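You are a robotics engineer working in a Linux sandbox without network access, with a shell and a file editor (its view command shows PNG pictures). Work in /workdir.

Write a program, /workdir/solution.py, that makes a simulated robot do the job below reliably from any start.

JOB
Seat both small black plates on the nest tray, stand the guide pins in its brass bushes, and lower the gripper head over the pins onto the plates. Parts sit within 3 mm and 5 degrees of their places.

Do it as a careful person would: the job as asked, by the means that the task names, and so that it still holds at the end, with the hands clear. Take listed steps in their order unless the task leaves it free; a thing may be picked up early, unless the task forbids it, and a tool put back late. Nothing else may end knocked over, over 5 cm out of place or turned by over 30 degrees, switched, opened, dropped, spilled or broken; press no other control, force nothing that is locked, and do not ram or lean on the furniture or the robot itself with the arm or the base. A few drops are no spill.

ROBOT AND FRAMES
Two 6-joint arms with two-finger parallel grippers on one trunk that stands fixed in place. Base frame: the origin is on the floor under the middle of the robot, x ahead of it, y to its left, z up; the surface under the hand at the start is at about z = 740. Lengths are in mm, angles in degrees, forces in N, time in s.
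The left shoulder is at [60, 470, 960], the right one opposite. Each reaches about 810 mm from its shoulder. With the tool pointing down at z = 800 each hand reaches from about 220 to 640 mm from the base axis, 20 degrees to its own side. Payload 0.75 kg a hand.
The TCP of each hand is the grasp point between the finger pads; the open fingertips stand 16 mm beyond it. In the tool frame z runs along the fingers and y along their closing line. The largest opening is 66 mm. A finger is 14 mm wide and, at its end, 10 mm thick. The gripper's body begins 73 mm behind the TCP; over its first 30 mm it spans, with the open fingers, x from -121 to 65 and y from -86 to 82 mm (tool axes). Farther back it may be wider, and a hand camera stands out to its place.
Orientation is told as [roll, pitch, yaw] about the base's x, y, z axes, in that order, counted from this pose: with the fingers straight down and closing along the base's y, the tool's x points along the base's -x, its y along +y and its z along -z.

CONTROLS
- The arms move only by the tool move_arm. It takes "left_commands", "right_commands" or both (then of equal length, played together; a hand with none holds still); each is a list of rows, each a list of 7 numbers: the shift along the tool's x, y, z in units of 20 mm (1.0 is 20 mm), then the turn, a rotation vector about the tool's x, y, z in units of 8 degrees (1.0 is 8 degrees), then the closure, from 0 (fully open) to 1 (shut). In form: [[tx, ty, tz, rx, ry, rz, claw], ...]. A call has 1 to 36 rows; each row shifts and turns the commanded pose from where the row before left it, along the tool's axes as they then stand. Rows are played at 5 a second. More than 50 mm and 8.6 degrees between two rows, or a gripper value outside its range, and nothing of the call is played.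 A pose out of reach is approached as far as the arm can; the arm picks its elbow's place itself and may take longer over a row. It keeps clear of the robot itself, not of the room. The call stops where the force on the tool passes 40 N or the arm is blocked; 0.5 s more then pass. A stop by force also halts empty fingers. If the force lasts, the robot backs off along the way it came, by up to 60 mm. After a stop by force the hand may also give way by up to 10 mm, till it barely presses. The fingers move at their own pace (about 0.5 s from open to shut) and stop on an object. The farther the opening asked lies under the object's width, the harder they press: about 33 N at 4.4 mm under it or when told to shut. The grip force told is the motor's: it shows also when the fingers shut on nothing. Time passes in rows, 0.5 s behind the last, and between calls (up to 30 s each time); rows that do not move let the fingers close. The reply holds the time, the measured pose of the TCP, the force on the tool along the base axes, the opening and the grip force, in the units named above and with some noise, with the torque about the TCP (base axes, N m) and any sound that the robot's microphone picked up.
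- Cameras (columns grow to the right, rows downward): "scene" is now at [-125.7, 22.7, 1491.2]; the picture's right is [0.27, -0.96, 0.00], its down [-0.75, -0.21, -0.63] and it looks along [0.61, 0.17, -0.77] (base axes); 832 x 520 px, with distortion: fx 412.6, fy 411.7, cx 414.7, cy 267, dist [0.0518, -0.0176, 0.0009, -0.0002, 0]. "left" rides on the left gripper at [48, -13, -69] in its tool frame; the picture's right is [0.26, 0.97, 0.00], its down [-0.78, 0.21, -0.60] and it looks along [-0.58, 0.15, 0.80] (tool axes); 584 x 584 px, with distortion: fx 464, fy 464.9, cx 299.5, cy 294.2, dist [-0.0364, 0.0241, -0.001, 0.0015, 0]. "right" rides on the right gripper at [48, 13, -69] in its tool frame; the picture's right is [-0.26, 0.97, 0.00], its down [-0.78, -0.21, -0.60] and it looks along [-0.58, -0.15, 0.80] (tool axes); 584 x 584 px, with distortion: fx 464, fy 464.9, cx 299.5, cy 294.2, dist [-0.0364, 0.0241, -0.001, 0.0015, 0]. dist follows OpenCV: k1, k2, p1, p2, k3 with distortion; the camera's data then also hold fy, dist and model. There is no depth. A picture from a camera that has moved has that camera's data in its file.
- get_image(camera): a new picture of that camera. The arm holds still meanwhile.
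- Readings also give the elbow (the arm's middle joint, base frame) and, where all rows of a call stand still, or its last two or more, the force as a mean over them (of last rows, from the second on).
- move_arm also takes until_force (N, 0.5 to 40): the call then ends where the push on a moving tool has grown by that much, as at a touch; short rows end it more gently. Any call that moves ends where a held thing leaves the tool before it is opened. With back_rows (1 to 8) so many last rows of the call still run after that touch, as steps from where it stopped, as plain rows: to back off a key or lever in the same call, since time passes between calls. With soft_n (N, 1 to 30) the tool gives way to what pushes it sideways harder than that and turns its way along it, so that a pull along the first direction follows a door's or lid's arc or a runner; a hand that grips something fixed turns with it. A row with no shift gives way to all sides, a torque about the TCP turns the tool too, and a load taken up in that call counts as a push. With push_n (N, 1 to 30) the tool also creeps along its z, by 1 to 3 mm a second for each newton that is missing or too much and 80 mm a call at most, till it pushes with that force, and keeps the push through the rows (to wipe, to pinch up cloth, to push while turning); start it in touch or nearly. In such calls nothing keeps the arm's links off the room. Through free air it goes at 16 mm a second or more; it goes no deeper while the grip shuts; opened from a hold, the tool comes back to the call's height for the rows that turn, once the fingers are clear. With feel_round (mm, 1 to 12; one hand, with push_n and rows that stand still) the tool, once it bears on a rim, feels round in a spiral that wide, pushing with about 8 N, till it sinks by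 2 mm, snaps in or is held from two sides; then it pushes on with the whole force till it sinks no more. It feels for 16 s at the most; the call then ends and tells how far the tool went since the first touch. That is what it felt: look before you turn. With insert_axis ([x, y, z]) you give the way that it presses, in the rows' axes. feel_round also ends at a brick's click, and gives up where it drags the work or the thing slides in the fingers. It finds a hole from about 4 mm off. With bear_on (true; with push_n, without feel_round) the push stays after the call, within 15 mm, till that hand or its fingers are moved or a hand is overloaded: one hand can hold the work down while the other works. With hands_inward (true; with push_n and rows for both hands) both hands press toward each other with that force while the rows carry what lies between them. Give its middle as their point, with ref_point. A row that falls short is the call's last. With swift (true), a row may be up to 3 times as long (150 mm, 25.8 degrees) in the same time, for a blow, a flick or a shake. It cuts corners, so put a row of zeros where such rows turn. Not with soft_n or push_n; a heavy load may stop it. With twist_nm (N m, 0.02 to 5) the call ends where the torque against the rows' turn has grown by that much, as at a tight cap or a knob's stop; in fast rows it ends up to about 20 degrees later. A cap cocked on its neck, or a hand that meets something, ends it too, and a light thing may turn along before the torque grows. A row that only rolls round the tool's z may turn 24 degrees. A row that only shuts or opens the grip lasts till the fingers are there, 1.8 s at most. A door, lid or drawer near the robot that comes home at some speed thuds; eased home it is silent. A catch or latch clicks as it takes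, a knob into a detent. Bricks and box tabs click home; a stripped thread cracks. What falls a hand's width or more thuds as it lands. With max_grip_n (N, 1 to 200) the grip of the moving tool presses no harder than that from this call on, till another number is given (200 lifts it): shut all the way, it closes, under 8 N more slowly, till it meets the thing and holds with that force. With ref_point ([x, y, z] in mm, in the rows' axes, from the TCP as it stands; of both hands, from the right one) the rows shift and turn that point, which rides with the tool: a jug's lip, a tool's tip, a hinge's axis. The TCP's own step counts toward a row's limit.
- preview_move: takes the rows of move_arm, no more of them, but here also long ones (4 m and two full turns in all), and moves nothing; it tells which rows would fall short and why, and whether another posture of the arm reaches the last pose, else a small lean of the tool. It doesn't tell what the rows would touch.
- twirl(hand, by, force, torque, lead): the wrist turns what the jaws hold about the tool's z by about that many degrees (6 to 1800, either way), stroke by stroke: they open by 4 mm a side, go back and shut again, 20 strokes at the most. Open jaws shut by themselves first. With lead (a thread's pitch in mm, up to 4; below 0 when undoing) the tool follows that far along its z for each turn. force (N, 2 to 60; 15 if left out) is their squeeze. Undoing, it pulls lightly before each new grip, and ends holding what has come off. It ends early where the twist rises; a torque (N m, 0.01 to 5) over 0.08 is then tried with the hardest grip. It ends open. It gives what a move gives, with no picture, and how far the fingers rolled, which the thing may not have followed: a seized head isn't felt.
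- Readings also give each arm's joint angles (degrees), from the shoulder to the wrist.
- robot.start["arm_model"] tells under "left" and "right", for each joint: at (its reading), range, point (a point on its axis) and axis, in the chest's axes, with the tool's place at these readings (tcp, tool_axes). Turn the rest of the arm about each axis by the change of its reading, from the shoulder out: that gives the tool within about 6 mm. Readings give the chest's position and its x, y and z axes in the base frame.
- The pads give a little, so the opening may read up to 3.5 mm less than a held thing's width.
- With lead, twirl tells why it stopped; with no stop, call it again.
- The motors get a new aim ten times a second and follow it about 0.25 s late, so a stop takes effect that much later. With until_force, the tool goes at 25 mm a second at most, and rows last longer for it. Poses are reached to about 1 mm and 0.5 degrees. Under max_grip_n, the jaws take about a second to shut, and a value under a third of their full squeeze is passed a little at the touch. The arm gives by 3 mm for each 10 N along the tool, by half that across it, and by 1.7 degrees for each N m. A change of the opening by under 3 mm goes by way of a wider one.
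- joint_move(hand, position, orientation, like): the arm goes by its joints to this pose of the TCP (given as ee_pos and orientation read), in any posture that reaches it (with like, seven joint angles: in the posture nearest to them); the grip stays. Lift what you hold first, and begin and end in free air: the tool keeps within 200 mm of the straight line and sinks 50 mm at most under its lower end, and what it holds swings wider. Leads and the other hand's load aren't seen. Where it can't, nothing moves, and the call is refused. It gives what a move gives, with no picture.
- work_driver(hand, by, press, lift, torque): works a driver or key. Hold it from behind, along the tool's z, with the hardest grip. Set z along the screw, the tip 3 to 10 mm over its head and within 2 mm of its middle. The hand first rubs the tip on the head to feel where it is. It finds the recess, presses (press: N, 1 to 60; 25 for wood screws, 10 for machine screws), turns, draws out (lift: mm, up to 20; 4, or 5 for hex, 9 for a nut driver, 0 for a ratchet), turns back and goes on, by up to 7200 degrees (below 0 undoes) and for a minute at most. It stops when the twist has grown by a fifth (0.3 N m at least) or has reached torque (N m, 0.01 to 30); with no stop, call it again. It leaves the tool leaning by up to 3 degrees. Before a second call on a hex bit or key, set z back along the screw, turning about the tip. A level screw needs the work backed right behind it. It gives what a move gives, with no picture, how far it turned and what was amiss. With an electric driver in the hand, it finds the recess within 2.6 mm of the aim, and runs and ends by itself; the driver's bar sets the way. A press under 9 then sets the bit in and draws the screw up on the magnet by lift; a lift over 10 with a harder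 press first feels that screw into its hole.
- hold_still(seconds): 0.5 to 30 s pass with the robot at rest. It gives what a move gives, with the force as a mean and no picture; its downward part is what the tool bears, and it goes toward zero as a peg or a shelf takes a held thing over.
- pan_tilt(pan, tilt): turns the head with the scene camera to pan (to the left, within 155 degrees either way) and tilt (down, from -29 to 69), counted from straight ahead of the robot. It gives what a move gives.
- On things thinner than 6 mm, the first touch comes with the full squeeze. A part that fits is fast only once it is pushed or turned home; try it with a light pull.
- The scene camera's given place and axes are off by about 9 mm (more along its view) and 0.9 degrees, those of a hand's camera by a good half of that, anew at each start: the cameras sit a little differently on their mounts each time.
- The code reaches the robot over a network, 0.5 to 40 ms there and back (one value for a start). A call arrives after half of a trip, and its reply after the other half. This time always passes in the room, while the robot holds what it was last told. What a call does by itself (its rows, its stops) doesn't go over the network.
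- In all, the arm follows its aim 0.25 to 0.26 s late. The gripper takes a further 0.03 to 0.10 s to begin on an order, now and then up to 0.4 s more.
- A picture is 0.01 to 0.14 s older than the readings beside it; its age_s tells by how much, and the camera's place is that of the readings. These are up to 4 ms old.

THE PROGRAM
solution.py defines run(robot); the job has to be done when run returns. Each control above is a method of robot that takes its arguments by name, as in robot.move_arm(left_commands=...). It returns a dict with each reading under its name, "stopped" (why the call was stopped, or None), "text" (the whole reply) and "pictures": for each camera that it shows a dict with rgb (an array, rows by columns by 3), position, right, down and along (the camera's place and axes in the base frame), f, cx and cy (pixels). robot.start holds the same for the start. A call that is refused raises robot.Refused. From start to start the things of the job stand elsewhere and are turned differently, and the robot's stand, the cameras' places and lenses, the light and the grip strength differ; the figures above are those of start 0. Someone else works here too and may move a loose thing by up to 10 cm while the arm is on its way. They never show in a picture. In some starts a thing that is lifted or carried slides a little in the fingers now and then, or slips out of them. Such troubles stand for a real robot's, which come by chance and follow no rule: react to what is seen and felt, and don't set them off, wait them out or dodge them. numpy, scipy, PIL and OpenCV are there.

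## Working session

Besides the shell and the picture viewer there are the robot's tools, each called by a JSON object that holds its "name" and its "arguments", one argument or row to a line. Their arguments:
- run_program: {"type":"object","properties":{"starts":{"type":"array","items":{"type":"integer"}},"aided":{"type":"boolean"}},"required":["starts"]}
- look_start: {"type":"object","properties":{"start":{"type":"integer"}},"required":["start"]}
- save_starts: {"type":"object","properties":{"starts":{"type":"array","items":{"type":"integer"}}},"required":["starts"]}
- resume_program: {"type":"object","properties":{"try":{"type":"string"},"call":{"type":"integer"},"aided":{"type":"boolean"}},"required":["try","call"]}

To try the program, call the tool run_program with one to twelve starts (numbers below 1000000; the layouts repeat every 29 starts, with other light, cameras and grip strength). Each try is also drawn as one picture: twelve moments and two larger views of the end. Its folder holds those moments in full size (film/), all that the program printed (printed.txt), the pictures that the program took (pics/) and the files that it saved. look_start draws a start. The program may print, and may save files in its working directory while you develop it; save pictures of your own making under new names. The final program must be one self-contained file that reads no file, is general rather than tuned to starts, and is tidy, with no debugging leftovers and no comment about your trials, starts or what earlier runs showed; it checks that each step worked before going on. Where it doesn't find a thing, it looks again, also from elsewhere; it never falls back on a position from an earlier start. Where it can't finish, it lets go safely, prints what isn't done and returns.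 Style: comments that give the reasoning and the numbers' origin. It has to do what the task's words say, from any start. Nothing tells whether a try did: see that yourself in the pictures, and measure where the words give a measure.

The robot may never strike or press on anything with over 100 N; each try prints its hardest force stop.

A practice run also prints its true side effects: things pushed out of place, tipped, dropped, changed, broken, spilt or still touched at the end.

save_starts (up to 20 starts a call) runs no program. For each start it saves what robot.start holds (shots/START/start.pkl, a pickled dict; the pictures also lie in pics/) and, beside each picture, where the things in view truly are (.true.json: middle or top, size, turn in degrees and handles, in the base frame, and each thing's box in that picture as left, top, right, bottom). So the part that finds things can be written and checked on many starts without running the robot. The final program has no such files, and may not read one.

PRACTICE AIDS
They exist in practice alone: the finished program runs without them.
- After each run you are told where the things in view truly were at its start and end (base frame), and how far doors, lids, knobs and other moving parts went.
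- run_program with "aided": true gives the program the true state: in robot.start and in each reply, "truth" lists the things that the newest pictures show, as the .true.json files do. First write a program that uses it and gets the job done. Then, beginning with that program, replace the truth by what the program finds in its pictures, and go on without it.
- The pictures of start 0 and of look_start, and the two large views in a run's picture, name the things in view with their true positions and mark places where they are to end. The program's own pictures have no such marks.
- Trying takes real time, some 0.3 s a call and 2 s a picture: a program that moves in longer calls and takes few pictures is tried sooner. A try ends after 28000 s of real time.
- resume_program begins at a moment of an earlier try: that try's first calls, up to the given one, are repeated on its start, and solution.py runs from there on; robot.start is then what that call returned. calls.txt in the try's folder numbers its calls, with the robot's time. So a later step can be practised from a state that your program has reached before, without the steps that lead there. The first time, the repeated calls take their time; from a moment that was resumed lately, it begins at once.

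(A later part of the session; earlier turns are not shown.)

```bash
cd /workdir && cat src/40_cell.py src/30_room.py
```

```text
# ---------------------------------------------------------------- looking, and calibrating on the tray

# Out to the sides, where an idle arm is out of the other's way and of the scene camera's.
PARKED = {"left": shift(330, 520, 1020) @ tool_axes(10), "right": shift(330, -520, 1020) @ tool_axes(-10)}
# Things may have been moved unseen, so an empty hand travels above the tallest of them, a standing pin.
HEADROOM = 120.0
# The tray is seen from these sides: azimuth from the arm's own, lean, distance.
TRAY_VIEWS = [(-140, -30, 300), (-35, -5, 210), (0, 20, 250), (35, 10, 420), (70, -20, 330), (140, -35, 360)]
# From where the tray first stands: spots whose views overlap on the mat behind and to the right of it.
SURVEY_SPOTS = {"left": [(130, 50), (300, 40), (280, -60), (150, -140), (30, -200)],
                "right": [(230, -140), (230, -260), (110, -300), (0, -280)]}
WORK_AREA = np.array([(-120, -460, -4), (440, 220, 96)])
COUNTS = {HEAD: 1, PLATE: 2, CASE: 2, BLOCK: 1, REST: 1, STAND: 1, PIN: 2}
# The share of its edges that a thing shows at least where it truly is. A pin mirrors what is round it.
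FAIR_SCORE = {TRAY: 0.55, PLATE: 0.7, PIN: 0.45, HEAD: 0.62, **{shape: 0.65 for shape in (CASE, BLOCK, REST, STAND)}}


class Cell:
    """The robot, and what it knows of the bench."""

    def __init__(self, robot):
        self.robot = robot
        self.arms = {side: Arm(robot, side) for side in SHOULDER}
        self.tray, self.things = None, []
        self.origin = None  # where the tray first stands
        self.doubted = []  # things that weren't there when a hand came close

    def relief(self, without=None):
        return Relief(self.others(without), furniture(self.origin))

    def nearest_arm(self, spot):
        return self.arms["left" if spot[1] > 0 else "right"]

    def picture(self, arm):
        arm.rest()
        view = View(self.robot.get_image(camera=arm.side)["pictures"][arm.side], np.eye(4))
        view.arm, view.reading, view.width = arm, arm.reading, arm.width
        return self.aim(view)

    @staticmethod
    def aim(view):
        """Give a hand's view its camera pose and finger mask from the arm's present calibration."""
        view.camera = view.arm.eye(view.reading)
        view.uncover()
        for finger in fingers(view.width)[0].solids:
            view.cover(carry(inverse(view.arm.mount), finger.corners))
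        return view

    def travel(self, arm, goal):
        """Move a hand to a pose by a free way. A load is carried low, so that it can't fall far."""
        for other in self.arms.values():
            if other is not arm and gap(other.tool, PARKED[other.side])[0] > 80 and goal is not PARKED[arm.side]:
                self.travel(other, PARKED[other.side])
        end, relief, floor = arm.solve(goal, slack=8), self.relief(), 0 if arm.load else HEADROOM
        way = end is not None and (Ways(arm, relief).route(end, floor) or Ways(arm, relief, MOST_MOMENT).route(end, floor))
        if not way:
            raise Mishap("the %s arm finds no free way" % arm.side)
        for q in way:
            if not arm.swing(q):
                raise Mishap("the %s arm was stopped on its way: %s" % (arm.side, arm.reply["stopped"]))

    def viewpoint(self, arm, target, distance, azimuth, lean):
        """The free tool pose nearest to these wishes that shows target clear of the fingers."""
        relief, cloud = self.relief(), np.vstack([HAND_POINTS, finger_points(OPENING)])
        sight = carry(pose(arm.mount[:3, :3]), unit(np.array([0, -0.22, 1])))
        azimuth += heading(target - SHOULDER[arm.side])
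        wishes = itertools.product(range(-180, 180, 10), range(-45, 46, 5), (1, 1.2, 1.5, 1.9))
        for spin, tilt, far in sorted(wishes, key=lambda w: 0.3 * abs(w[0]) + abs(w[1] - lean) + 100 * w[2]):
            axes = tool_axes(azimuth + spin, tilt)
            T = shift(target - carry(axes, arm.mount[:3, 3] + sight * distance * far)) @ axes
            q = arm.solve(T)
            if q is not None and abs(q[3]) < 60 and q[2] > 32 and relief.clearance(arm_points(arm, q, cloud), 24, HEADROOM) > 25:
                return T
        return None

    def look(self, arm, target, distance, azimuth=0.0, lean=-10.0):
        """A list with the hand's view of target; empty if it can't be seen from anywhere."""
        T = self.viewpoint(arm, np.array(target, float), distance, azimuth, lean)
        if T is None:
            return []
        self.travel(arm, T)
        return [self.picture(arm)]

    def find_tray(self):
        """Find the tray roughly with the scene camera, which is up to 3 cm off on the bench."""
        for pan, tilt in ((3, 50), (20, 55), (-15, 55), (10, 42)):
            self.robot.pan_tilt(pan=pan, tilt=tilt)
            shot = self.robot.get_image(camera="scene")["pictures"]["scene"]
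            axes = Rotation.from_matrix(np.array([shot["right"], shot["down"], shot["along"]]).T).as_matrix()
            view = View(shot, pose(axes, shot["position"]))
            edges = EdgeMap([view], (220, -300, TABLE - 12), (620, 400, TABLE + 52))
            guesses = edges.search(TRAY, [shift(0, 0, TABLE + dz) for dz in (-16, 0, 16)], 5, yaws=(-90, 90))
            best = max((refine(guess, [view], (4, 2.5), (15, 15, 15, 2, 2, 5)) for guess in guesses),
                       key=lambda thing: thing.score)
            if best.score > 0.55:
                eye, middle = view.camera[:3, 3], best.middle
                place = eye + (middle - eye) * (TABLE + TRAY.middle[2] - eye[2]) / (middle[2] - eye[2])
                self.origin = np.array([*place[:2], TABLE])
                self.tray = Thing(TRAY, shift(self.origin) @ turn(0, 0, heading(best.pose[:3, 0])))
                return
        raise GiveUp("the nest tray was not found")

    def sight_tray(self, view):
        """The camera's pose in the tray's frame, and its covariance; None if the tray doesn't show well."""
        middle, yaw = self.tray.middle, heading(self.tray.pose[:3, 0])
        edges = EdgeMap([view], middle - (70, 70, 45), middle + (70, 70, 65))
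        guesses = edges.search(TRAY, [shift(0, 0, TABLE + dz) for dz in range(-40, 41, 8)], 3, (yaw - 10, yaw + 12))
        fits = [refine(guess, [view], (12, 6, 3, 2), (20, 20, 20, 5, 5, 5)) for guess in guesses]
        best = max(fits, key=lambda thing: thing.score, default=None)
        if best is None or best.score < 0.7 or best.support < 150:
            return None
        _, covariance = fit(TRAY, [view], lambda x: [inverse(view.camera @ nudge(x)) @ best.pose],
                            (20, 20, 20, 5, 5, 5), (2,))
        return inverse(best.pose) @ view.camera, covariance

    def sight_fingers(self, arm, views):
        """The camera's mount as the open fingers show it, and its covariance."""
        bare = [copy.copy(view) for view in views]
        for view in bare:
            view.uncover()
        shape = fingers(np.mean([view.width for view in views]))[1]
        x, covariance = fit(shape, bare, lambda x: [inverse(arm.mount @ nudge(x))] * len(bare),
                            (4, 4, 4, 0.5, 0.5, 0.5), (20, 10, 5, 2.5))
        return arm.mount @ nudge(x), covariance

    def adjust(self, sightings, mounts):
        """Solve for the arms' errors and the tray's pose, which lies flat on the bench."""
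        spread = np.r_[20, 20, 0.3, 0.02, 0.02, 2, Linkage.ERRORS, Linkage.ERRORS]
        noise = np.diag([0.4, 0.4, 0.4, 0.08, 0.08, 0.08]) ** 2  # readings come in tenths of a degree
        level = shift(*self.tray.pose[:2, 3], TABLE) @ turn(0, 0, heading(self.tray.pose[:3, 0]))

        def weighed(seen, covariance, expected):
            miss = np.linalg.solve(np.linalg.cholesky(covariance + noise), numbers(inverse(seen) @ expected))
            return miss / (1 + miss @ miss / 25) ** 0.35  # a sighting that is far out counts little

        def misses(x):
            self.tray = Thing(TRAY, level @ nudge(x[:6]))
            for arm, errors in zip(self.arms.values(), x[6:].reshape(2, -1)):
                arm.tune(errors)
            return np.concatenate(
                [weighed(self.tray.pose @ camera, covariance, arm.eye(reading))
                 for arm, reading, camera, covariance in sightings]
                + [weighed(*mounts[arm], arm.mount) for arm in mounts] + [x / spread])

        guess = np.concatenate([np.zeros(6)] + [arm.errors for arm in self.arms.values()])
        misses(least_squares(misses, guess, x_scale=spread, ftol=1e-4).x)
        self.origin = np.array([*self.tray.pose[:2, 3], TABLE])

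    def calibrate(self):
        """See the tray from several sides with each hand. Returns the views."""
        views, sightings, mounts = [], [], {}
        for arm in self.arms.values():
            own, seen = [], 0
            for attempt, (azimuth, lean, distance) in enumerate(TRAY_VIEWS * 2):
                if attempt >= len(TRAY_VIEWS) and seen >= 5:
                    break
                for view in self.look(arm, self.tray.middle, distance, azimuth + 20 * (attempt // 6), lean):
                    own.append(view)
                    sighting = self.sight_tray(view)
                    if sighting:
                        seen += 1
                        sightings.append((arm, view.reading, *sighting))
                        self.adjust(sightings, mounts)
            if seen < 3:
                raise GiveUp("the %s hand's camera doesn't see the tray well enough" % arm.side)
            mounts[arm] = self.sight_fingers(arm, own)
            self.adjust(sightings, mounts)
            views += own + self.overlook(arm)
        return [self.aim(view) for view in views]

    def overlook(self, arm, azimuth=0.0):
        """Views of the work area on the arm's side.

        The camera looks ahead of the fingers, so far spots are seen steeply only with the hand turned round.
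        """
        views = []
        for i, spot in enumerate(SURVEY_SPOTS[arm.side]):
            target = self.origin + (*spot, 0)
            far = np.linalg.norm((target - SHOULDER[arm.side])[:2]) > 560
            views += self.look(arm, target, 370, azimuth + (-1) ** i * (150 if far else 25), -35 if far else -15)
        return views

    def of(self, shape):
        return [thing for thing in self.things if thing.shape is shape]

    def others(self, thing):
        return [other for other in self.things + [self.tray] if other is not thing]

    def follow_tray(self, views, edges):
        """The tray is loose, and may have been nudged or moved with what is on it."""
        back = inverse(self.tray.pose)
        riders = [thing for thing in self.things if (np.abs(carry(back, thing.middle)) < TRAY.corners.max(0))[:2].all()]

        def fitted(guess):
            near, cover = showing(guess, views), [Thing(thing.shape, guess.pose @ back @ thing.pose) for thing in riders]
            return refine(guess, near, (12, 6, 3, 2), (6, 6, 1, 0.2, 0.2, 3), cover) if near else Thing(TRAY, guess.pose)

        seen = fitted(self.tray)
        note('  check tray', seen.score, seen.support, numbers(inverse(self.tray.pose) @ seen.pose))  # DEV
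        if seen.score < FAIR_SCORE[TRAY]:
            seen = max(map(fitted, edges.search(TRAY, [shift(0, 0, TABLE)], 5, (-90, 90))), key=lambda tray: tray.score)
            note('  sought tray', seen.score, seen.support, numbers(inverse(self.tray.pose) @ seen.pose))  # DEV
        x, y, _, _, _, yaw = numbers(back @ seen.pose)
        if seen.score > FAIR_SCORE[TRAY] and seen.support > 150 and math.hypot(x, y, 1.5 * yaw) > 1.3:  # beyond the arms' errors
            move = self.tray.pose @ nudge((x, y, 0, 0, 0, yaw)) @ back
            note('TRAY MOVED', x, y, yaw)  # DEV
            for thing in riders + [self.tray]:
                thing.pose = move @ thing.pose

    def survey(self, views, least):
        """Bring the list of things up to date: check the known ones in these views, and seek the rest.

        A part has to score at least so much.
        """
        area = self.origin + WORK_AREA
        edges = EdgeMap(views, *area)
        self.follow_tray(views, edges)
        for thing in list(self.things):
            best = showing(thing, views)
            if best:
                there = refit(thing, best, (3, 2), (1, 1, 1, 0.7, 0.7, 1), self.others(thing))
                near = refit(thing, best, (8, 4, 2), (3, 3, 2, 2, 2, 3), self.others(thing))
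                note('  check', thing.shape.name, there.score, near.score, near.support, numbers(inverse(thing.pose) @ near.pose))  # DEV
                if near.support > 40 and max(there.score, near.score) < FAIR_SCORE[thing.shape] - 0.1:
                    self.things.remove(thing)
                elif near.support > 40 and near.score > there.score + 0.15:
                    thing.pose = grounded(near).pose
        for thing in self.others(None):
            edges.erase(thing)

        def guesses(shape, rests):
            if shape in rests:
                yield from edges.search(shape, rests[shape], 12)
            elif shape is PIN and rests is ODD_RESTS:  # last of all, when what it may rest on is known
                yield from pin_guesses(views, *area, self.others(None))

        for rests, shape in itertools.product((RESTS, ODD_RESTS), COUNTS):
            while len(self.of(shape)) < COUNTS[shape]:
                found = self.find_at_home(shape, views) or find(guesses(shape, rests), views, self.others(None), self.doubted,
                                                                least if shape in PLACES else FAIR_SCORE[shape])
                if found is None:
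                    break
                note('  found', shape.name, found.score, found.middle, numbers(found.pose)[3:], truth(shape.name, found.middle))  # DEV
                self.things.append(grounded(found))
                edges.erase(found)

    def find_at_home(self, shape, views):
        """A part not yet known that is in its place on the tray, or a pin in the block; else None."""
        for home in homes(shape, self.others(None)):
            part = Thing(shape, home)
            if showing(part, views) and all(np.linalg.norm(part.middle - known.middle) > 15 for known in self.of(shape)):
                part = refine(part, showing(part, views), (4, 2), (1, 1, 1, 1, 1, 1), self.others(None))
                note('  home?', shape.name, part.score, part.support, part.middle)  # DEV
                if part.score > FAIR_SCORE[shape]:
                    return part
        return None

    def missing(self):
        return [shape.name for shape in PLACES if len(self.of(shape)) < COUNTS[shape]]

    def search(self, views):
        """Survey these views, and as long as a part is missing look the whole bench over from new sides.

        The more views there are, the less chance a mistaken find has, so the less is asked of a true one.
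        """
        self.survey(views, 0.75)
        for azimuth, least in ((0, 0.68), (60, 0.63), (-60, 0.58)):
            if self.missing():
                for arm in self.arms.values():
                    views = views + self.look(arm, self.tray.middle, 380, azimuth) + self.overlook(arm, azimuth + 15)
                self.survey(views, least)

    def look_round(self, arm, spot):
        """Find out anew what lies round a spot on the bench."""
        spot = (*spot[:2], TABLE + 20)
        self.search([view for azimuth, lean in ((-35, -15), (35, -15), (150, -30))
                     for view in self.look(arm, spot, 340, azimuth, lean)])


# ---------------------------------------------------------------- keeping clear of things

FAR = 2000.0
# What stands round the work area, as boxes (x from, x to, y from, y to, height) from where the tray first stands,
# measured in the pictures: the wall, a sign on the right, the valves, their base and their leads.
BOXES = [(540, FAR, -FAR, FAR, 900), (328, FAR, -FAR, -440, 320), (144, 290, 224, FAR, 53), (130, 300, 206, FAR, 13),
         (-FAR, 130, 188, FAR, 18)]
SIGN = [(x, y, z) for x, z in ((328, 0), (528, 330), (FAR, 330), (FAR, 0)) for y in (143, FAR)]  # it leans back
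PLATFORM = (200.0, 95.0)  # the robot's own deck: its front edge, and its height over the bench


def furniture(origin):
    """The fixed things, as the corners of convex bodies."""
    bodies = [lattice((x0, y0, 0), (x1, y1, height), 3 * FAR) for x0, x1, y0, y1, height in BOXES] + [np.array(SIGN)]
    return ([body + origin for body in bodies]
            + [lattice((-FAR, -FAR, TABLE), (PLATFORM[0], FAR, TABLE + PLATFORM[1]), 3 * FAR)]
            + [cylinder(250, 0, 60).corners + shoulder for shoulder in SHOULDER.values()])


class Relief:
    """The height of what stands on the bench, on a grid. A hand is free while it stays above it."""
    CELL, LOW, HIGH = 2.0, np.array([0.0, -800.0]), np.array([1000.0, 800.0])

    def __init__(self, things, bodies=()):
        self.height = np.full(self.cells(self.HIGH)[::-1], TABLE, "f4")
        self.grown = {}
        for corners in [carry(thing.pose, solid.corners) for thing in things for solid in thing.shape.solids] + list(bodies):
            self.add(corners)

    def cells(self, points):
        return np.round((points[..., :2] - self.LOW) / self.CELL).astype("i4")

    def add(self, corners):
        """Raise the grid to the top of a convex body."""
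        inside = cv2.fillConvexPoly(np.zeros(self.height.shape, "u1"), cv2.convexHull(self.cells(corners)), 1)
        rows, columns = np.nonzero(inside)
        planes = Solid(corners).planes
        planes = planes[planes[:, 2] > 0.5]
        places = np.c_[columns, rows] * self.CELL + self.LOW
        top = ((-planes[:, 3] - places @ planes[:, :2].T) / planes[:, 2]).min(1, initial=corners[:, 2].max())
        self.height[rows, columns] = np.maximum(self.height[rows, columns], top)

    def under(self, points, margin):
        """The greatest height within margin of each point."""
        if margin not in self.grown:
            size = 2 * round(margin / self.CELL) + 1
            self.grown[margin] = cv2.dilate(self.height, cv2.getStructuringElement(cv2.MORPH_ELLIPSE, (size, size)))
        cells = np.clip(self.cells(points), 0, np.array(self.height.shape[::-1]) - 1)
        return self.grown[margin][cells[..., 1], cells[..., 0]]

    def clearance(self, points, margin, floor=0.0):
        """How far the points stay above all that is within margin, and above a floor over the bench."""
        return float((points[..., 2] - np.maximum(self.under(points, margin), TABLE + floor)).min())


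def arm_points(arm, q, cloud):
    """The hand's cloud at these joint angles, and points along the underside of the forearm."""
    elbow, wrist, tool = arm.links(q)
    return np.vstack([carry(tool, cloud), np.linspace(wrist, elbow, 8)[:-2] - 40 * UP])


def levelled(thing):
    """A thing's pose, turned about its middle onto its nearest side and set on the bench."""
    axis = max([*thing.pose[:3, :3].T, *-thing.pose[:3, :3].T], key=lambda axis: axis[2])
    T = shift(thing.middle) @ turn(unit(np.cross(axis, UP)) * angle(axis, UP)) @ shift(-thing.middle) @ thing.pose
    return shift(0, 0, TABLE - carry(T, thing.shape.corners)[:, 2].min()) @ T


class Ways:
    """Free ways for an arm, with what it holds, from where it is."""

    def __init__(self, arm, relief, moment=SURE_MOMENT):
        self.arm, self.relief, self.moment, self.cloud = arm, relief, moment, arm.cloud
        if arm.load and arm.load.shape is PIN:  # it may have slid down unseen
            self.cloud = np.vstack([self.cloud, arm.load.cloud - PIN_SLIDE * arm.tool[2, :3]])

    def room(self, q, margin, floor=0.0):
        return self.relief.clearance(arm_points(self.arm, q, self.cloud), margin, floor)

    def free(self, a, b, margin, least, floor=0.0):
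        path = np.linspace(a, b, int(np.abs(b - a) @ (1, 1, 1, 0.4, 0.4, 0.25)) + 2)
        return (all(self.arm.manages(*step, self.moment) for step in zip(path, path[1:]))
                and all(self.room(q, margin, floor) >= least for q in path))

    def raised(self, q, floor, outward):
        """Postures over q that are well clear. Raising the shoulder, and folding the elbow if need be, lifts any hand."""
        least = min(self.room(q, 6) - 2, 6)
        options = [q + (0, -lift, fold * lift, 0, -fold * lift / 2, 0) for lift in (0, 3, 6, 10, 15, 22, 30, 40)
                   for fold in ((0, 1) if lift else (0,))]
        return [o for o in options if o[2] < JOINT_MAX[2] and self.room(o, 16, floor) >= 16
                and self.free(*(q, o)[::1 if outward else -1], 6, least)]

    def unburdened(self):
        """Ways to where the shoulder can rise: up by the elbow, then the hand tucked in by the wrist and the elbow."""
        arm, least = self.arm, min(self.room(self.arm.q, 6) - 2, 6)
        ways = itertools.product(range(0, 36, 5), range(0, 80, 8), range(0, 25, 6))
        for up, tuck, fold in sorted(ways, key=lambda way: np.dot(way, (2, 1, 2))):
            high = arm.q + (0, 0, -up, 0, up, 0)
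            tucked = high + (0, 0, fold, 0, tuck, 0)
            if (high[2] > 16 and tucked[4] < JOINT_MAX[4] + 6 and arm.moment(tucked, arm.load) < self.moment - 0.01
                    and self.free(arm.q, high, 6, least) and self.free(high, tucked, 6, least)
                    and (not tuck or self.room(tucked, 16) > 25)):
                yield [high, tucked]

    def route(self, end, floor):
        """Joint angles to pass on the way to end, or None.

        The first and last stretch may be as tight as the ends are; the rest stays above floor.
        """
        landings = self.raised(end, floor, False)
        for first in itertools.islice(self.unburdened(), 6):
            ways = itertools.product(self.raised(first[-1], floor, True), landings)
            for a, b in sorted(ways, key=lambda way: np.abs(way[0] - first[-1]).sum() + np.abs(way[1] - end).sum()):
                if self.free(a, b, 16, 16, floor):
                    way = [self.arm.q, *first, a, b, end]
                    return [q for before, q in zip(way, way[1:]) if (q != before).any()] or [end]
        return None

    def skimming(self, T):
        """What it costs to leave the load on the bench at this tool pose, the points that touch things, and how many are near."""
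        q, points = self.arm.solve(T, slack=4), carry(T, self.cloud)
        heights = np.maximum(points[:, 2] - 8, TABLE) + 0.5
        touching, near = (set(np.flatnonzero(self.relief.under(points, margin) > heights)) for margin in (4, 12))
        moment = np.inf if q is None else max(self.arm.moment(q, self.arm.load), EASY_MOMENT - 0.03)
        return moment + 0.06 * bool(touching) + 0.02 * bool(near), touching, len(near)

    def haul(self):
        """The best way to draw the load in along the bench, or None if none eases the shoulder.

        It is the joint angles to swing aside to, and the tool's poses from there on: the cheapest path over a grid
        of shifts and turns. The load may slide away from what it touches at the outset, but meets nothing else.
        """
        arm, grid = self.arm, np.array([8.0, 8.0, 5.0])
        middle = carry(arm.tool, arm.load.middle)
        level = levelled(Thing(arm.load.shape, arm.tool @ arm.load.pose)) @ inverse(arm.load.pose)

        def tool(node):
            x, y, yaw = grid * node
            return shift(middle + (x, y, 0)) @ turn(0, 0, yaw) @ shift(-middle) @ level

        judged = functools.cache(lambda node: self.skimming(tool(node)))
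        frontier, passed = [], set()
        for swing in range(-24, 25, 3):
            aside = arm.q + (swing, 0, 0, 0, 0, 0)
            moved = arm.forward(aside) @ inverse(arm.tool)
            node = tuple(np.round(np.r_[(carry(moved, middle) - middle)[:2], numbers(moved)[5]] / grid))
            lying = not swing and max(gap(level, arm.tool)) < 3.5
            if judged(node)[0] < np.inf and (lying or not judged(node)[1] and (not swing or self.free(arm.q, aside, 8, 6))):
                heapq.heappush(frontier, (abs(swing) / 1000, swing, [node]))
        least, best = judged((0, 0, 0))[0] - 0.03, None
        while frontier and frontier[0][0] + EASY_MOMENT - 0.03 < least and len(passed) < 8000:
            cost, swing, path = heapq.heappop(frontier)
            if path[-1] in passed:
                continue
            passed.add(path[-1])
            leaving, touching, _ = judged(path[-1])
            if cost + leaving < least:
                least, best = cost + leaving, (arm.q + (swing, 0, 0, 0, 0, 0), [tool(node) for node in path])
            for step in itertools.product((-1, 0, 1), repeat=3):
                node = tuple(np.add(path[-1], step))
                if node not in passed and judged(node)[0] < np.inf and judged(node)[1] <= touching:
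                    price = math.hypot(*step) * (1 + min(judged(node)[2], 40) / 20) / 500
                    heapq.heappush(frontier, (cost + price, swing, path + [node]))
        return best
```

```bash
cd /workdir && cat t98.py exp_stress.py build.sh; cat src/20_arm.py
```

```text
from t97 import *
import lib
lib.note=lambda *a: print(*[('%.1f'%x if isinstance(x,float) else x) for x in a])
def show(job,thing,st):
    R=job.relief(); im=cv2.applyColorMap(np.clip((R.height-TABLE)*6,0,255).astype('u1'),cv2.COLORMAP_VIRIDIS); im=cv2.resize(im,None,fx=4,fy=4,interpolation=cv2.INTER_NEAREST)
    if st:
        for M,col in ((np.eye(4),(255,255,255)),(shift(st.shove),(0,0,255))):
            cv2.polylines(im,[cv2.convexHull(np.round(2*(carry(M,thing.corners)[:,:2]-R.LOW)).astype('i4'))],True,col,1)
            P=carry(M@st.pose@st.grip.pose,finger_points(st.opening))
            for p in P[P[:,2]<P[:,2].min()+12]: cv2.circle(im,tuple(np.round(2*(p[:2]-R.LOW)).astype(int).tolist()),1,col,-1)
    c=(2*(thing.middle[:2]-R.LOW)).astype(int); return im[c[1]-220:c[1]+220,c[0]-220:c[0]+220][::-1].copy()
I=[]
for n in ('43.8','43.16',118):
    if n==118: job,thing,goal=case(n)
    else: job=state2(n,999); thing=[t for t in job.of(PLATE) if not job.placed(t)][0]; goal=job.vacant(PLATE)[0]
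    plan=Plan(PLATE,goal,job.arms.values(),job.others(thing),job.origin); t=time.time(); st=plan.shove(thing.pose)
    print(n,'t %.0f'%(time.time()-t),st and (st.arm.side,st.shove,st.opening,angle((st.pose@st.grip.pose)[:3,2],-UP))); I.append(show(job,thing,st))
grid(I,3)
job=state2('43.20',999); thing=job.of(HEAD)[0]; plan=Plan(HEAD,job.goals(HEAD)[0],job.arms.values(),job.others(thing),job.origin)
print(len(GRIPS[HEAD]),sum(g.width==24 for g in GRIPS[HEAD]),[(s.arm.side,s.grip.width,round(s.cost,1),round(angle((s.pose@s.grip.pose)[:3,2],-UP))) for s in stances(thing.pose,plan.relief,plan.holds).values()])


# ---- DEV: let go of things on the way now and then
DROPS={'plate':0.6,'pin':0.0,'head':0.9}
_swing=Arm.swing; _rng=[]; _seen=[]; _left={'plate':1,'pin':2,'head':1}
def swing(self,q,step=40.0):
    if not _rng: _rng.append(np.random.default_rng(int(abs(self.robot.start['left_ee_pos'][0])*10)+SEED))
    r=_rng[0]
    if self.load and self.load not in _seen and _left[self.load.shape.name] and gap(self.tool,self.forward(q))[0]>60 and abs(self.load.pose[2,2])>.7:
        _seen.append(self.load)
        if r.random()<DROPS[self.load.shape.name]:
            _left[self.load.shape.name]-=1
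            tilt=(0,0,0,0,-14,0) if self.load.shape is PIN and r.random()<.6 else 0
            _swing(self,self.q+(q-self.q)*r.uniform(.1,.9)+tilt); note('DROP',self.load.shape.name,carry(self.tool,self.load.middle))
            self.open(min(self.width+8,66)); self.open(0); self.reply['stopped']='dropped'; return False
    return _swing(self,q,step)
Arm.swing=swing
SEED=0
_pick=Job.pick; _n=[0]
def pick(self,thing,stance):
    _pick(self,thing,stance)
    if self.busy.load:
        _n[0]+=1
        if _n[0]==int(abs(self.robot.start['left_ee_pos'][1])*10)%5+1:
            M=self.tray.pose@nudge((-22,14,0,0,0,4))@inverse(self.tray.pose); note('EXP tray belief moved')
            for t in [t for t in self.things if t.shape in PLACES and self.placed(t)]+[self.tray]: t.pose=M@t.pose
            self.plan=Plan(self.plan.shape,M@self.plan.goal,self.arms.values(),self.others(None),self.origin)
Job.pick=pick
#!/bin/bash
# build.sh [extra files]  -> solution.py with dev tail
cat src/[0-9]*.py "$@" src/dev_rec.py > solution.py


# ---------------------------------------------------------------- moving an arm

# How far the arm's weight drags the shoulder and elbow below their aim.
SAG = np.array([0.0, 0.6, 0.35, 0.0, 0.0, 0.0])
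# What a miss counts: sideways in full, height and tilt little, as things are set down by feel,
# and a degree of yaw what it makes at the head's bushes.
MISS_WEIGHTS = np.array([1.0, 1.0, 0.3, 0.6, 0.6, 1.5])
TOUCH = 10.0  # N: over what friction mostly puts into the force reading during a short move


class Arm(Linkage):
    """One arm, moved in true poses."""

    def __init__(self, robot, side):
        super().__init__(side)
        self.robot, self.given = robot, Linkage(side)
        self.wound = np.zeros(6)  # how far each joint's aim is ahead of it, within the dead band
        self.claw = 0.0
        self.load = None  # what the hand holds, with its pose in the tool frame
        self.holding = 0.0  # the opening when it was gripped
        self.take(robot.start)

    def take(self, reply):
        self.reply = reply
        # The third of the seven joints is fixed. The angles are less noisy than the pose reading.
        self.reading = np.delete(np.array(reply[self.side + "_joint angles"], float), 2)
        self.width = reply[self.side + "_gripper_width"]
        self.force = np.array(reply[self.side + "_force"], float)
        return reply

    @property
    def q(self):
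        return self.reading + self.offsets

    @property
    def tool(self):
        return self.forward(self.q)

    @property
    def cloud(self):
        """Points on the hand and its load."""
        return np.vstack([HAND_POINTS, finger_points(self.width)] + ([self.load.cloud] if self.load else []))

    def lost(self):
        """Whether the fingers have shut on the place of what they held."""
        return self.load is not None and self.width < min(self.holding - 4, 6)

    def dead_band(self, q):
        """Half the play that friction gives each joint, from stepping the arm to and fro.

        The shoulder's grows with the load on it, and so with the hand's distance.
        """
        distance = np.linalg.norm((self.forward(q)[:3, 3] - SHOULDER[self.side])[:2])
        return np.array([0.12, 0.22 + 0.00105 * distance, 0.42, 0.1, 0.1, 0.1])

    def rest(self):
        """Wait till the joints stand still."""
        for _ in range(8):
            before = self.reading
            self.take(self.robot.hold_still(seconds=0.5))
            if np.abs(self.reading - before).max() < 0.15:
                return

    def send(self, rows, **options):
        return self.take(self.robot.move_arm(**{self.side + "_commands": rows}, **options))

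    def play(self, path, rest=1, **options):
        """Run through true joint angles. Each joint is aimed a dead band ahead, so that it follows.

        Rows count from the commanded pose, which is never told, so they are built as steps from
        where the arm is read to be. Returns False if the move was stopped.
        """
        begin = last = self.q
        aim, rows = self.given.forward(self.reading + self.wound - SAG), []
        for q in path:
            band, shoulder = self.dead_band(q), (last + self.wound)[1]
            self.wound = np.clip(self.wound + 15 * (q - last), -band, band)
            goal = self.given.forward(q - self.offsets + self.wound - SAG)
            step = numbers(inverse(aim) @ goal)
            rise = (shoulder - (q + self.wound)[1]) / 0.4 if self.moment(last, self.load) > EASY_MOMENT else 0
            parts = int(max(np.linalg.norm(step[:3]) / 48, np.linalg.norm(step[3:]) / 8.4, rise)) + 1
            for i in range(parts):
                row = numbers(inverse(nudge(step * i / parts)) @ nudge(step * (i + 1) / parts))
                rows.append([*map(float, row / [20, 20, 20, 8, 8, 8]), self.claw])
            last, aim = q, goal
        rows += [[0.0] * 6 + [self.claw]] * rest
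        for first in range(0, len(rows), 36):
            if self.send(rows[first:first + 36], **options)["stopped"]:
                self.wound = np.zeros(6)
                return False
        if np.abs(last - begin).max() < 3:
            self.wound = np.clip(self.wound + last - self.q, -band, band)
        return True

    def line(self, goal, step=25.0, **options):
        """Go straight to a pose, step mm a row."""
        here = self.tool
        spin = numbers(goal @ inverse(here))[3:]
        way = goal[:3, 3] - here[:3, 3]
        count = int(max(np.linalg.norm(way) / step, np.linalg.norm(spin) / 6)) + 1
        path = [self.solve(shift(here[:3, 3] + way * t) @ turn(spin * t) @ pose(here[:3, :3]), slack=8)
                for t in np.arange(1, count + 1) / count]
        if any(q is None for q in path):
            raise Mishap("a straight move leaves the %s arm's reach" % self.side)
        return self.play(path, **options)

    def lift(self, height):
        """Go straight up to a height. Where the shoulder is overloaded the elbow does it, and the hand tilts a little."""
        for _ in range(3):
            here, path = self.tool, [self.q]
            across = unit(np.cross(UP, here[:3, 3] - SHOULDER[self.side]))
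            for z in np.linspace(here[2, 3], height, int(abs(height - here[2, 3]) / 8) + 2)[1:]:
                tilts = (self.solve(shift(*here[:2, 3], z) @ turn(across * tilt) @ pose(here[:3, :3]), slack=8)
                         for tilt in np.arange(0, 20, 0.25))
                path += itertools.islice((q for q in tilts if q is not None and self.manages(path[-1], q)), 1)
            if height - here[2, 3] < 5 or len(path) == 1 or not self.play(path[1:]):
                return

    def withdraw(self, distance):
        """Back away along the fingers; where the reach ends, straight up."""
        here = self.tool
        way = (self.solve(here @ shift(0, 0, -back), slack=8) for back in np.arange(distance, 0, -10)[::-1])
        self.play(list(itertools.takewhile(lambda q: q is not None, way)) or [self.q])
        self.lift(here[2, 3] - distance * here[2, 2] - 5)

    def manages(self, begin, end, moment=SURE_MOMENT):
        """Whether the shoulder is strong enough for this small step."""
        return end[1] > begin[1] - 0.02 or self.moment(end, self.load) < moment

    def miss(self, q, goal, point):
        T = self.forward(q)
        return MISS_WEIGHTS * np.r_[carry(T, point) - carry(goal, point), numbers(T @ inverse(goal))[3:]]

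    def correct(self, goal, point, **options):
        """One step toward a pose near by, for a point of the tool's frame.

        The big joints stick, so they are left alone when nearly right, and the wrist makes up for them.
        """
        q, want = self.q, self.solve(goal, slack=8)
        if want is None:
            raise Mishap("a place lies beyond the %s arm's reach" % self.side)
        q = np.where(np.abs(want - q) > (0.12, 0.17, 0.22, 0, 0, 0), want, q)
        q[3:] = least_squares(lambda wrist: self.miss(np.r_[q[:3], wrist], goal, point), q[3:], max_nfev=4).x
        return self.play([q], **options)

    def settle(self, goal, point=(0, 0, 0), tolerance=0.8, tries=8):
        """Take out what friction left over."""
        for _ in range(tries):
            if np.linalg.norm(self.miss(self.q, goal, point)) < tolerance or not self.correct(goal, point):
                return

    def sink(self, goal, point=(0, 0, 0)):
        """Go down to a pose, or till something is in the way. Returns whether it has got there, or nearly.

        Friction too can stop the hand, so it tries harder as long as that brings it on.
        """
        for force in (TOUCH, 1.5 * TOUCH, 2 * TOUCH):
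            before = carry(self.tool, point)[2]
            self.line(goal, step=4, until_force=force)
            height = carry(self.tool, point)[2]
            note('  sink', self.miss(self.q, goal, point) / MISS_WEIGHTS, self.force)  # DEV
            if height < carry(goal, point)[2] + 3.5:
                return True
            if self.lost() or force > TOUCH and height > before - 1:
                break
        return False

    def feel(self, radius):
        """Press the load down lightly and feel round for its hole."""
        self.send([[0.0] * 6 + [self.claw]] * 3, push_n=5, feel_round=radius, insert_axis=(-self.tool[2, :3]).tolist())
        self.wound = np.zeros(6)

    def open(self, width, **options):
        self.claw = float(np.clip(1 - width / OPENING, 0, 1))
        self.send([[0.0] * 6 + [self.claw]] * 3, **options)

    def swing(self, q, step=40.0):
        """Go to the joint angles q, all joints together, starting and ending gently."""
        begin = self.q
        poses = [self.forward(begin + (q - begin) * t) for t in np.linspace(0, 1, 9)]
        length, turned = np.sum([gap(a, b) for a, b in zip(poses, poses[1:])], axis=0)
        count = int(max(length / step, turned / 7)) + 2
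        pace = np.minimum(np.minimum(np.arange(count) + 1, count - np.arange(count)), 2.0)
        return self.play([begin + (q - begin) * t for t in np.cumsum(pace) / pace.sum()], rest=2)
```

```bash
cd /workdir && cat t97.py | head -50; cat src/10_geom.py src/18_hand.py | head -150
```

```text
"random resting poses of a dropped plate, and whether a grip takes them"
from t94 import *
from scipy.optimize import minimize
import multiprocessing as mp
UNDER=np.vstack([lattice((-46,-23,0),(46,23,0),3)]); UNDER=UNDER[(np.abs(UNDER[:,0])<42)|(np.abs(UNDER[:,1])<20)]
def settle(R,x,y,yaw):
    def T(a): 
        M=shift(x,y,0)@turn(0,0,yaw)@turn(a[0],a[1],0)@shift(0,0,-4); P=carry(M,UNDER); return shift(0,0,(R.under(P,0)-P[:,2]).max())@M
    a=np.zeros(2); f=lambda a: carry(T(a),(0,0,4))[2]; best=f(a)
    for step in (2,2,1,.5):
        for _ in range(40):
            C=[a+step*np.array([np.cos(t),np.sin(t)]) for t in np.arange(0,6.28,.3927)]; v=[f(c) for c in C]; i=np.argmin(v)
            if v[i]>best-0.02: break
            a,best=C[i],v[i]
    return T(a)
def case(i):
    rng=np.random.default_rng(i); n=RUNS[i%len(RUNS)]; job=state2(n,150 if i%2 else 400)
    job=state2(n,pickle.load(open(rundir(n)+'/snap.pkl','rb'))[0][0])
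    P=job.of(PLATE); thing=P[rng.integers(2)]; goals=job.goals(PLATE); g=rng.integers(2)
    if rng.random()<.5: [p for p in P if p is not thing][0].pose=goals[1-g]
    u=rng.uniform(0.1,1); c=thing.middle*(1-u)+goals[g][:3,3]*u+rng.normal(size=3)*18
    R=Relief(job.others(thing)); thing.pose=settle(R,c[0],c[1],rng.uniform(0,180))
    if rng.random()<.15: thing.pose=thing.pose@FLIP
    return job,thing,goals[g]
def trial(i):
    job,thing,goal=case(i); tilt=angle(thing.pose[:3,2]*np.sign(thing.pose[2,2]),UP)
    if tilt>50 or thing.middle[2]>790: return i,None
    plan=Plan(PLATE,goal,job.arms.values(),job.others(thing),job.origin); t=time.time()
    S=stances(thing.pose,plan.relief,plan.holds).values()
    return i,(round(tilt),round(thing.middle[2]-TABLE),min([s.cost+s.grip.cost for s in S],default=np.inf),time.time()-t)
RUNS=['43.8','43.13','43.16','43.20','42.57','42.39','42.9','42.12','35.23','35.24']
if __name__=='__main__':
    with mp.Pool(4) as p: res=[r for r in p.map(trial,range(160)) if r[1]]
    c=np.array([r[1][2] for r in res]); print(len(c),'none',np.isinf(c).mean(),'>8',(c>8).mean(),'>15',(c>15).mean(),'time',np.mean([r[1][3] for r in res]))
    print([(i,r[0],r[1]) for i,r in res if np.isinf(r[2])]); pickle.dump([i for i,r in res if np.isinf(r[2])],open('/tmp/none.pkl','wb'))
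import collections
import contextlib
import copy
import functools
import heapq
import itertools
import math

import cv2
import numpy as np
from scipy.optimize import least_squares
from scipy.spatial import ConvexHull
from scipy.spatial.transform import Rotation

TABLE = 740.0  # height of the bench top, from the task
UP = np.array([0.0, 0.0, 1.0])


class GiveUp(Exception):
    """The job can't be finished."""


class Mishap(Exception):
    """A step went wrong in a way that a fresh look and another try may mend."""


# ---------------------------------------------------------------- poses (4x4, mm and degrees)

def unit(v):
    return v / (np.linalg.norm(v, axis=-1, keepdims=True) + 1e-12)


def pose(rotation=np.eye(3), place=(0, 0, 0)):
    T = np.eye(4)
    T[:3, :3], T[:3, 3] = rotation, place
    return T


def shift(x, y=0.0, z=0.0):
    return pose(place=x if np.ndim(x) else (x, y, z))


def turn(x, y=0.0, z=0.0):
    """The pose of a rotation vector."""
    return pose(cv2.Rodrigues(np.radians(np.array(x if np.ndim(x) else (x, y, z), float)))[0])


def nudge(x):
    """The pose of six numbers: a shift and a rotation vector."""
    T = turn(x[3:6])
    T[:3, 3] = x[:3]
    return T


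def numbers(T):
    """The inverse of nudge."""
    return np.r_[T[:3, 3], np.degrees(Rotation.from_matrix(T[:3, :3]).as_rotvec())]


def inverse(T):
    return pose(T[:3, :3].T, -T[:3, :3].T @ T[:3, 3])


def carry(T, points):
    return np.asarray(points, float) @ T[:3, :3].T + T[:3, 3]


def angle(a, b):
    return float(np.degrees(np.arccos(np.clip(unit(a) @ unit(b), -1, 1))))


def heading(v):
    return float(np.degrees(np.arctan2(v[1], v[0])))


def gap(A, B):
    """Distance and angle between two poses."""
    d = numbers(inverse(A) @ B)
    return np.linalg.norm(d[:3]), np.linalg.norm(d[3:])


def aimed(T, axis):
    """T turned the shortest way, about its origin, so that its z runs along axis."""
    return pose(turn(unit(np.cross(T[:3, 2], axis)) * angle(T[:3, 2], axis))[:3, :3] @ T[:3, :3], T[:3, 3])


def tool_axes(azimuth, lean=0.0, roll=0.0):
    """Fingers down, then leaning toward azimuth; the hand camera is on the trailing side."""
    return turn(0, 0, azimuth) @ turn(0, -lean, 0) @ turn(roll, 0, 0) @ turn(0, 180, 0)


def about_z(a):
    return np.array([[math.cos(a), -math.sin(a), 0], [math.sin(a), math.cos(a), 0], [0, 0, 1]])


def about_y(a):
    return np.array([[math.cos(a), 0, math.sin(a)], [0, 1, 0], [-math.sin(a), 0, math.cos(a)]])


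# ---------------------------------------------------------------- the hand, in the tool frame

OPENING = 66.0
FINGERTIP = 16.0
PAD = 7.5  # half a pad's width, from touching the bench with the hand leaning either way
THICKNESS = 10.0  # of a finger's end, from the task


def finger_section(z, width, side):
    """A finger's corners at one z. It is a wedge, measured in the hand cameras' pictures."""
    back = FINGERTIP - max(z, -40.0)
    return [(x, side * (width / 2 + y), z) for x in (-1.4 - 0.36 * back, 8.4 + 0.22 * back)
            for y in (0.0, 1.9 + 0.45 * back)]


def fingers(width):
    """The two fingers, with the edges that stand out against the bench in the hand's own pictures."""
    solids, edges = [], []
    for side in (1, -1):
        solids.append(Solid([c for z in (FINGERTIP, -40, -73) for c in finger_section(z, width, side)]))
        y, z = width / 2 - 0.15, FINGERTIP - 0.4
        edges += [segment((8.4, side * y, z), (-1.4, side * y, z), 10),
                  segment((-1.4, side * y, z), (-12.2, side * (y + 3), z - 30), 25),
                  segment((8.4, side * (y + 1.9), z), (12.2, side * (y + 10.9), z - 20), 20)]
    return Shape("fingers", solids, edges), Shape("fingers' edges", [Solid(np.eye(4)[:, :3])], edges)


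@functools.lru_cache
def finger_points(width):
    """Points all over both fingers, on their pads, and on the lobes at their roots."""
    sections = np.array([finger_section(z, width, side) for side in (1, -1) for z in (16, 13, 10, *range(6, -73, -6))])
    lobes = [lattice((34, side * width / 2, -62), (34, side * (width / 2 + 26), -38), 13) for side in (1, -1)]
    pads = [lattice((-PAD, side * width / 2, 4), (PAD, side * (width / 2 + THICKNESS), FINGERTIP), 5) for side in (1, -1)]
    return np.vstack([(sections + np.roll(sections, k, 1)).reshape(-1, 3) / 2 for k in range(3)] + lobes + pads)


# Within the spans that the task gives: the rail, the bracket on one side of it, the camera
# on the other, and the wrist behind them.
HAND_BOXES = [((-26, -86, -112), (26, 86, -73)), ((-121, -32, -150), (-26, 32, -95)),
              ((26, -28, -92), (67, 28, -58)), ((-40, -40, -235), (40, 40, -112))]
HAND_POINTS = np.vstack([lattice(low, high, 18) for low, high in HAND_BOXES])


def camera_mount(side):
    """The hand camera, as given in the task."""
    s = 1 if side == "left" else -1
    axes = [[0.256 * s, -0.7758, -0.5768], [0.9667, 0.2055 * s, 0.1527 * s], [0.0, -0.5966, 0.8025]]
    return pose(Rotation.from_matrix(axes).as_matrix(), (48, -13 * s, -69))
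```

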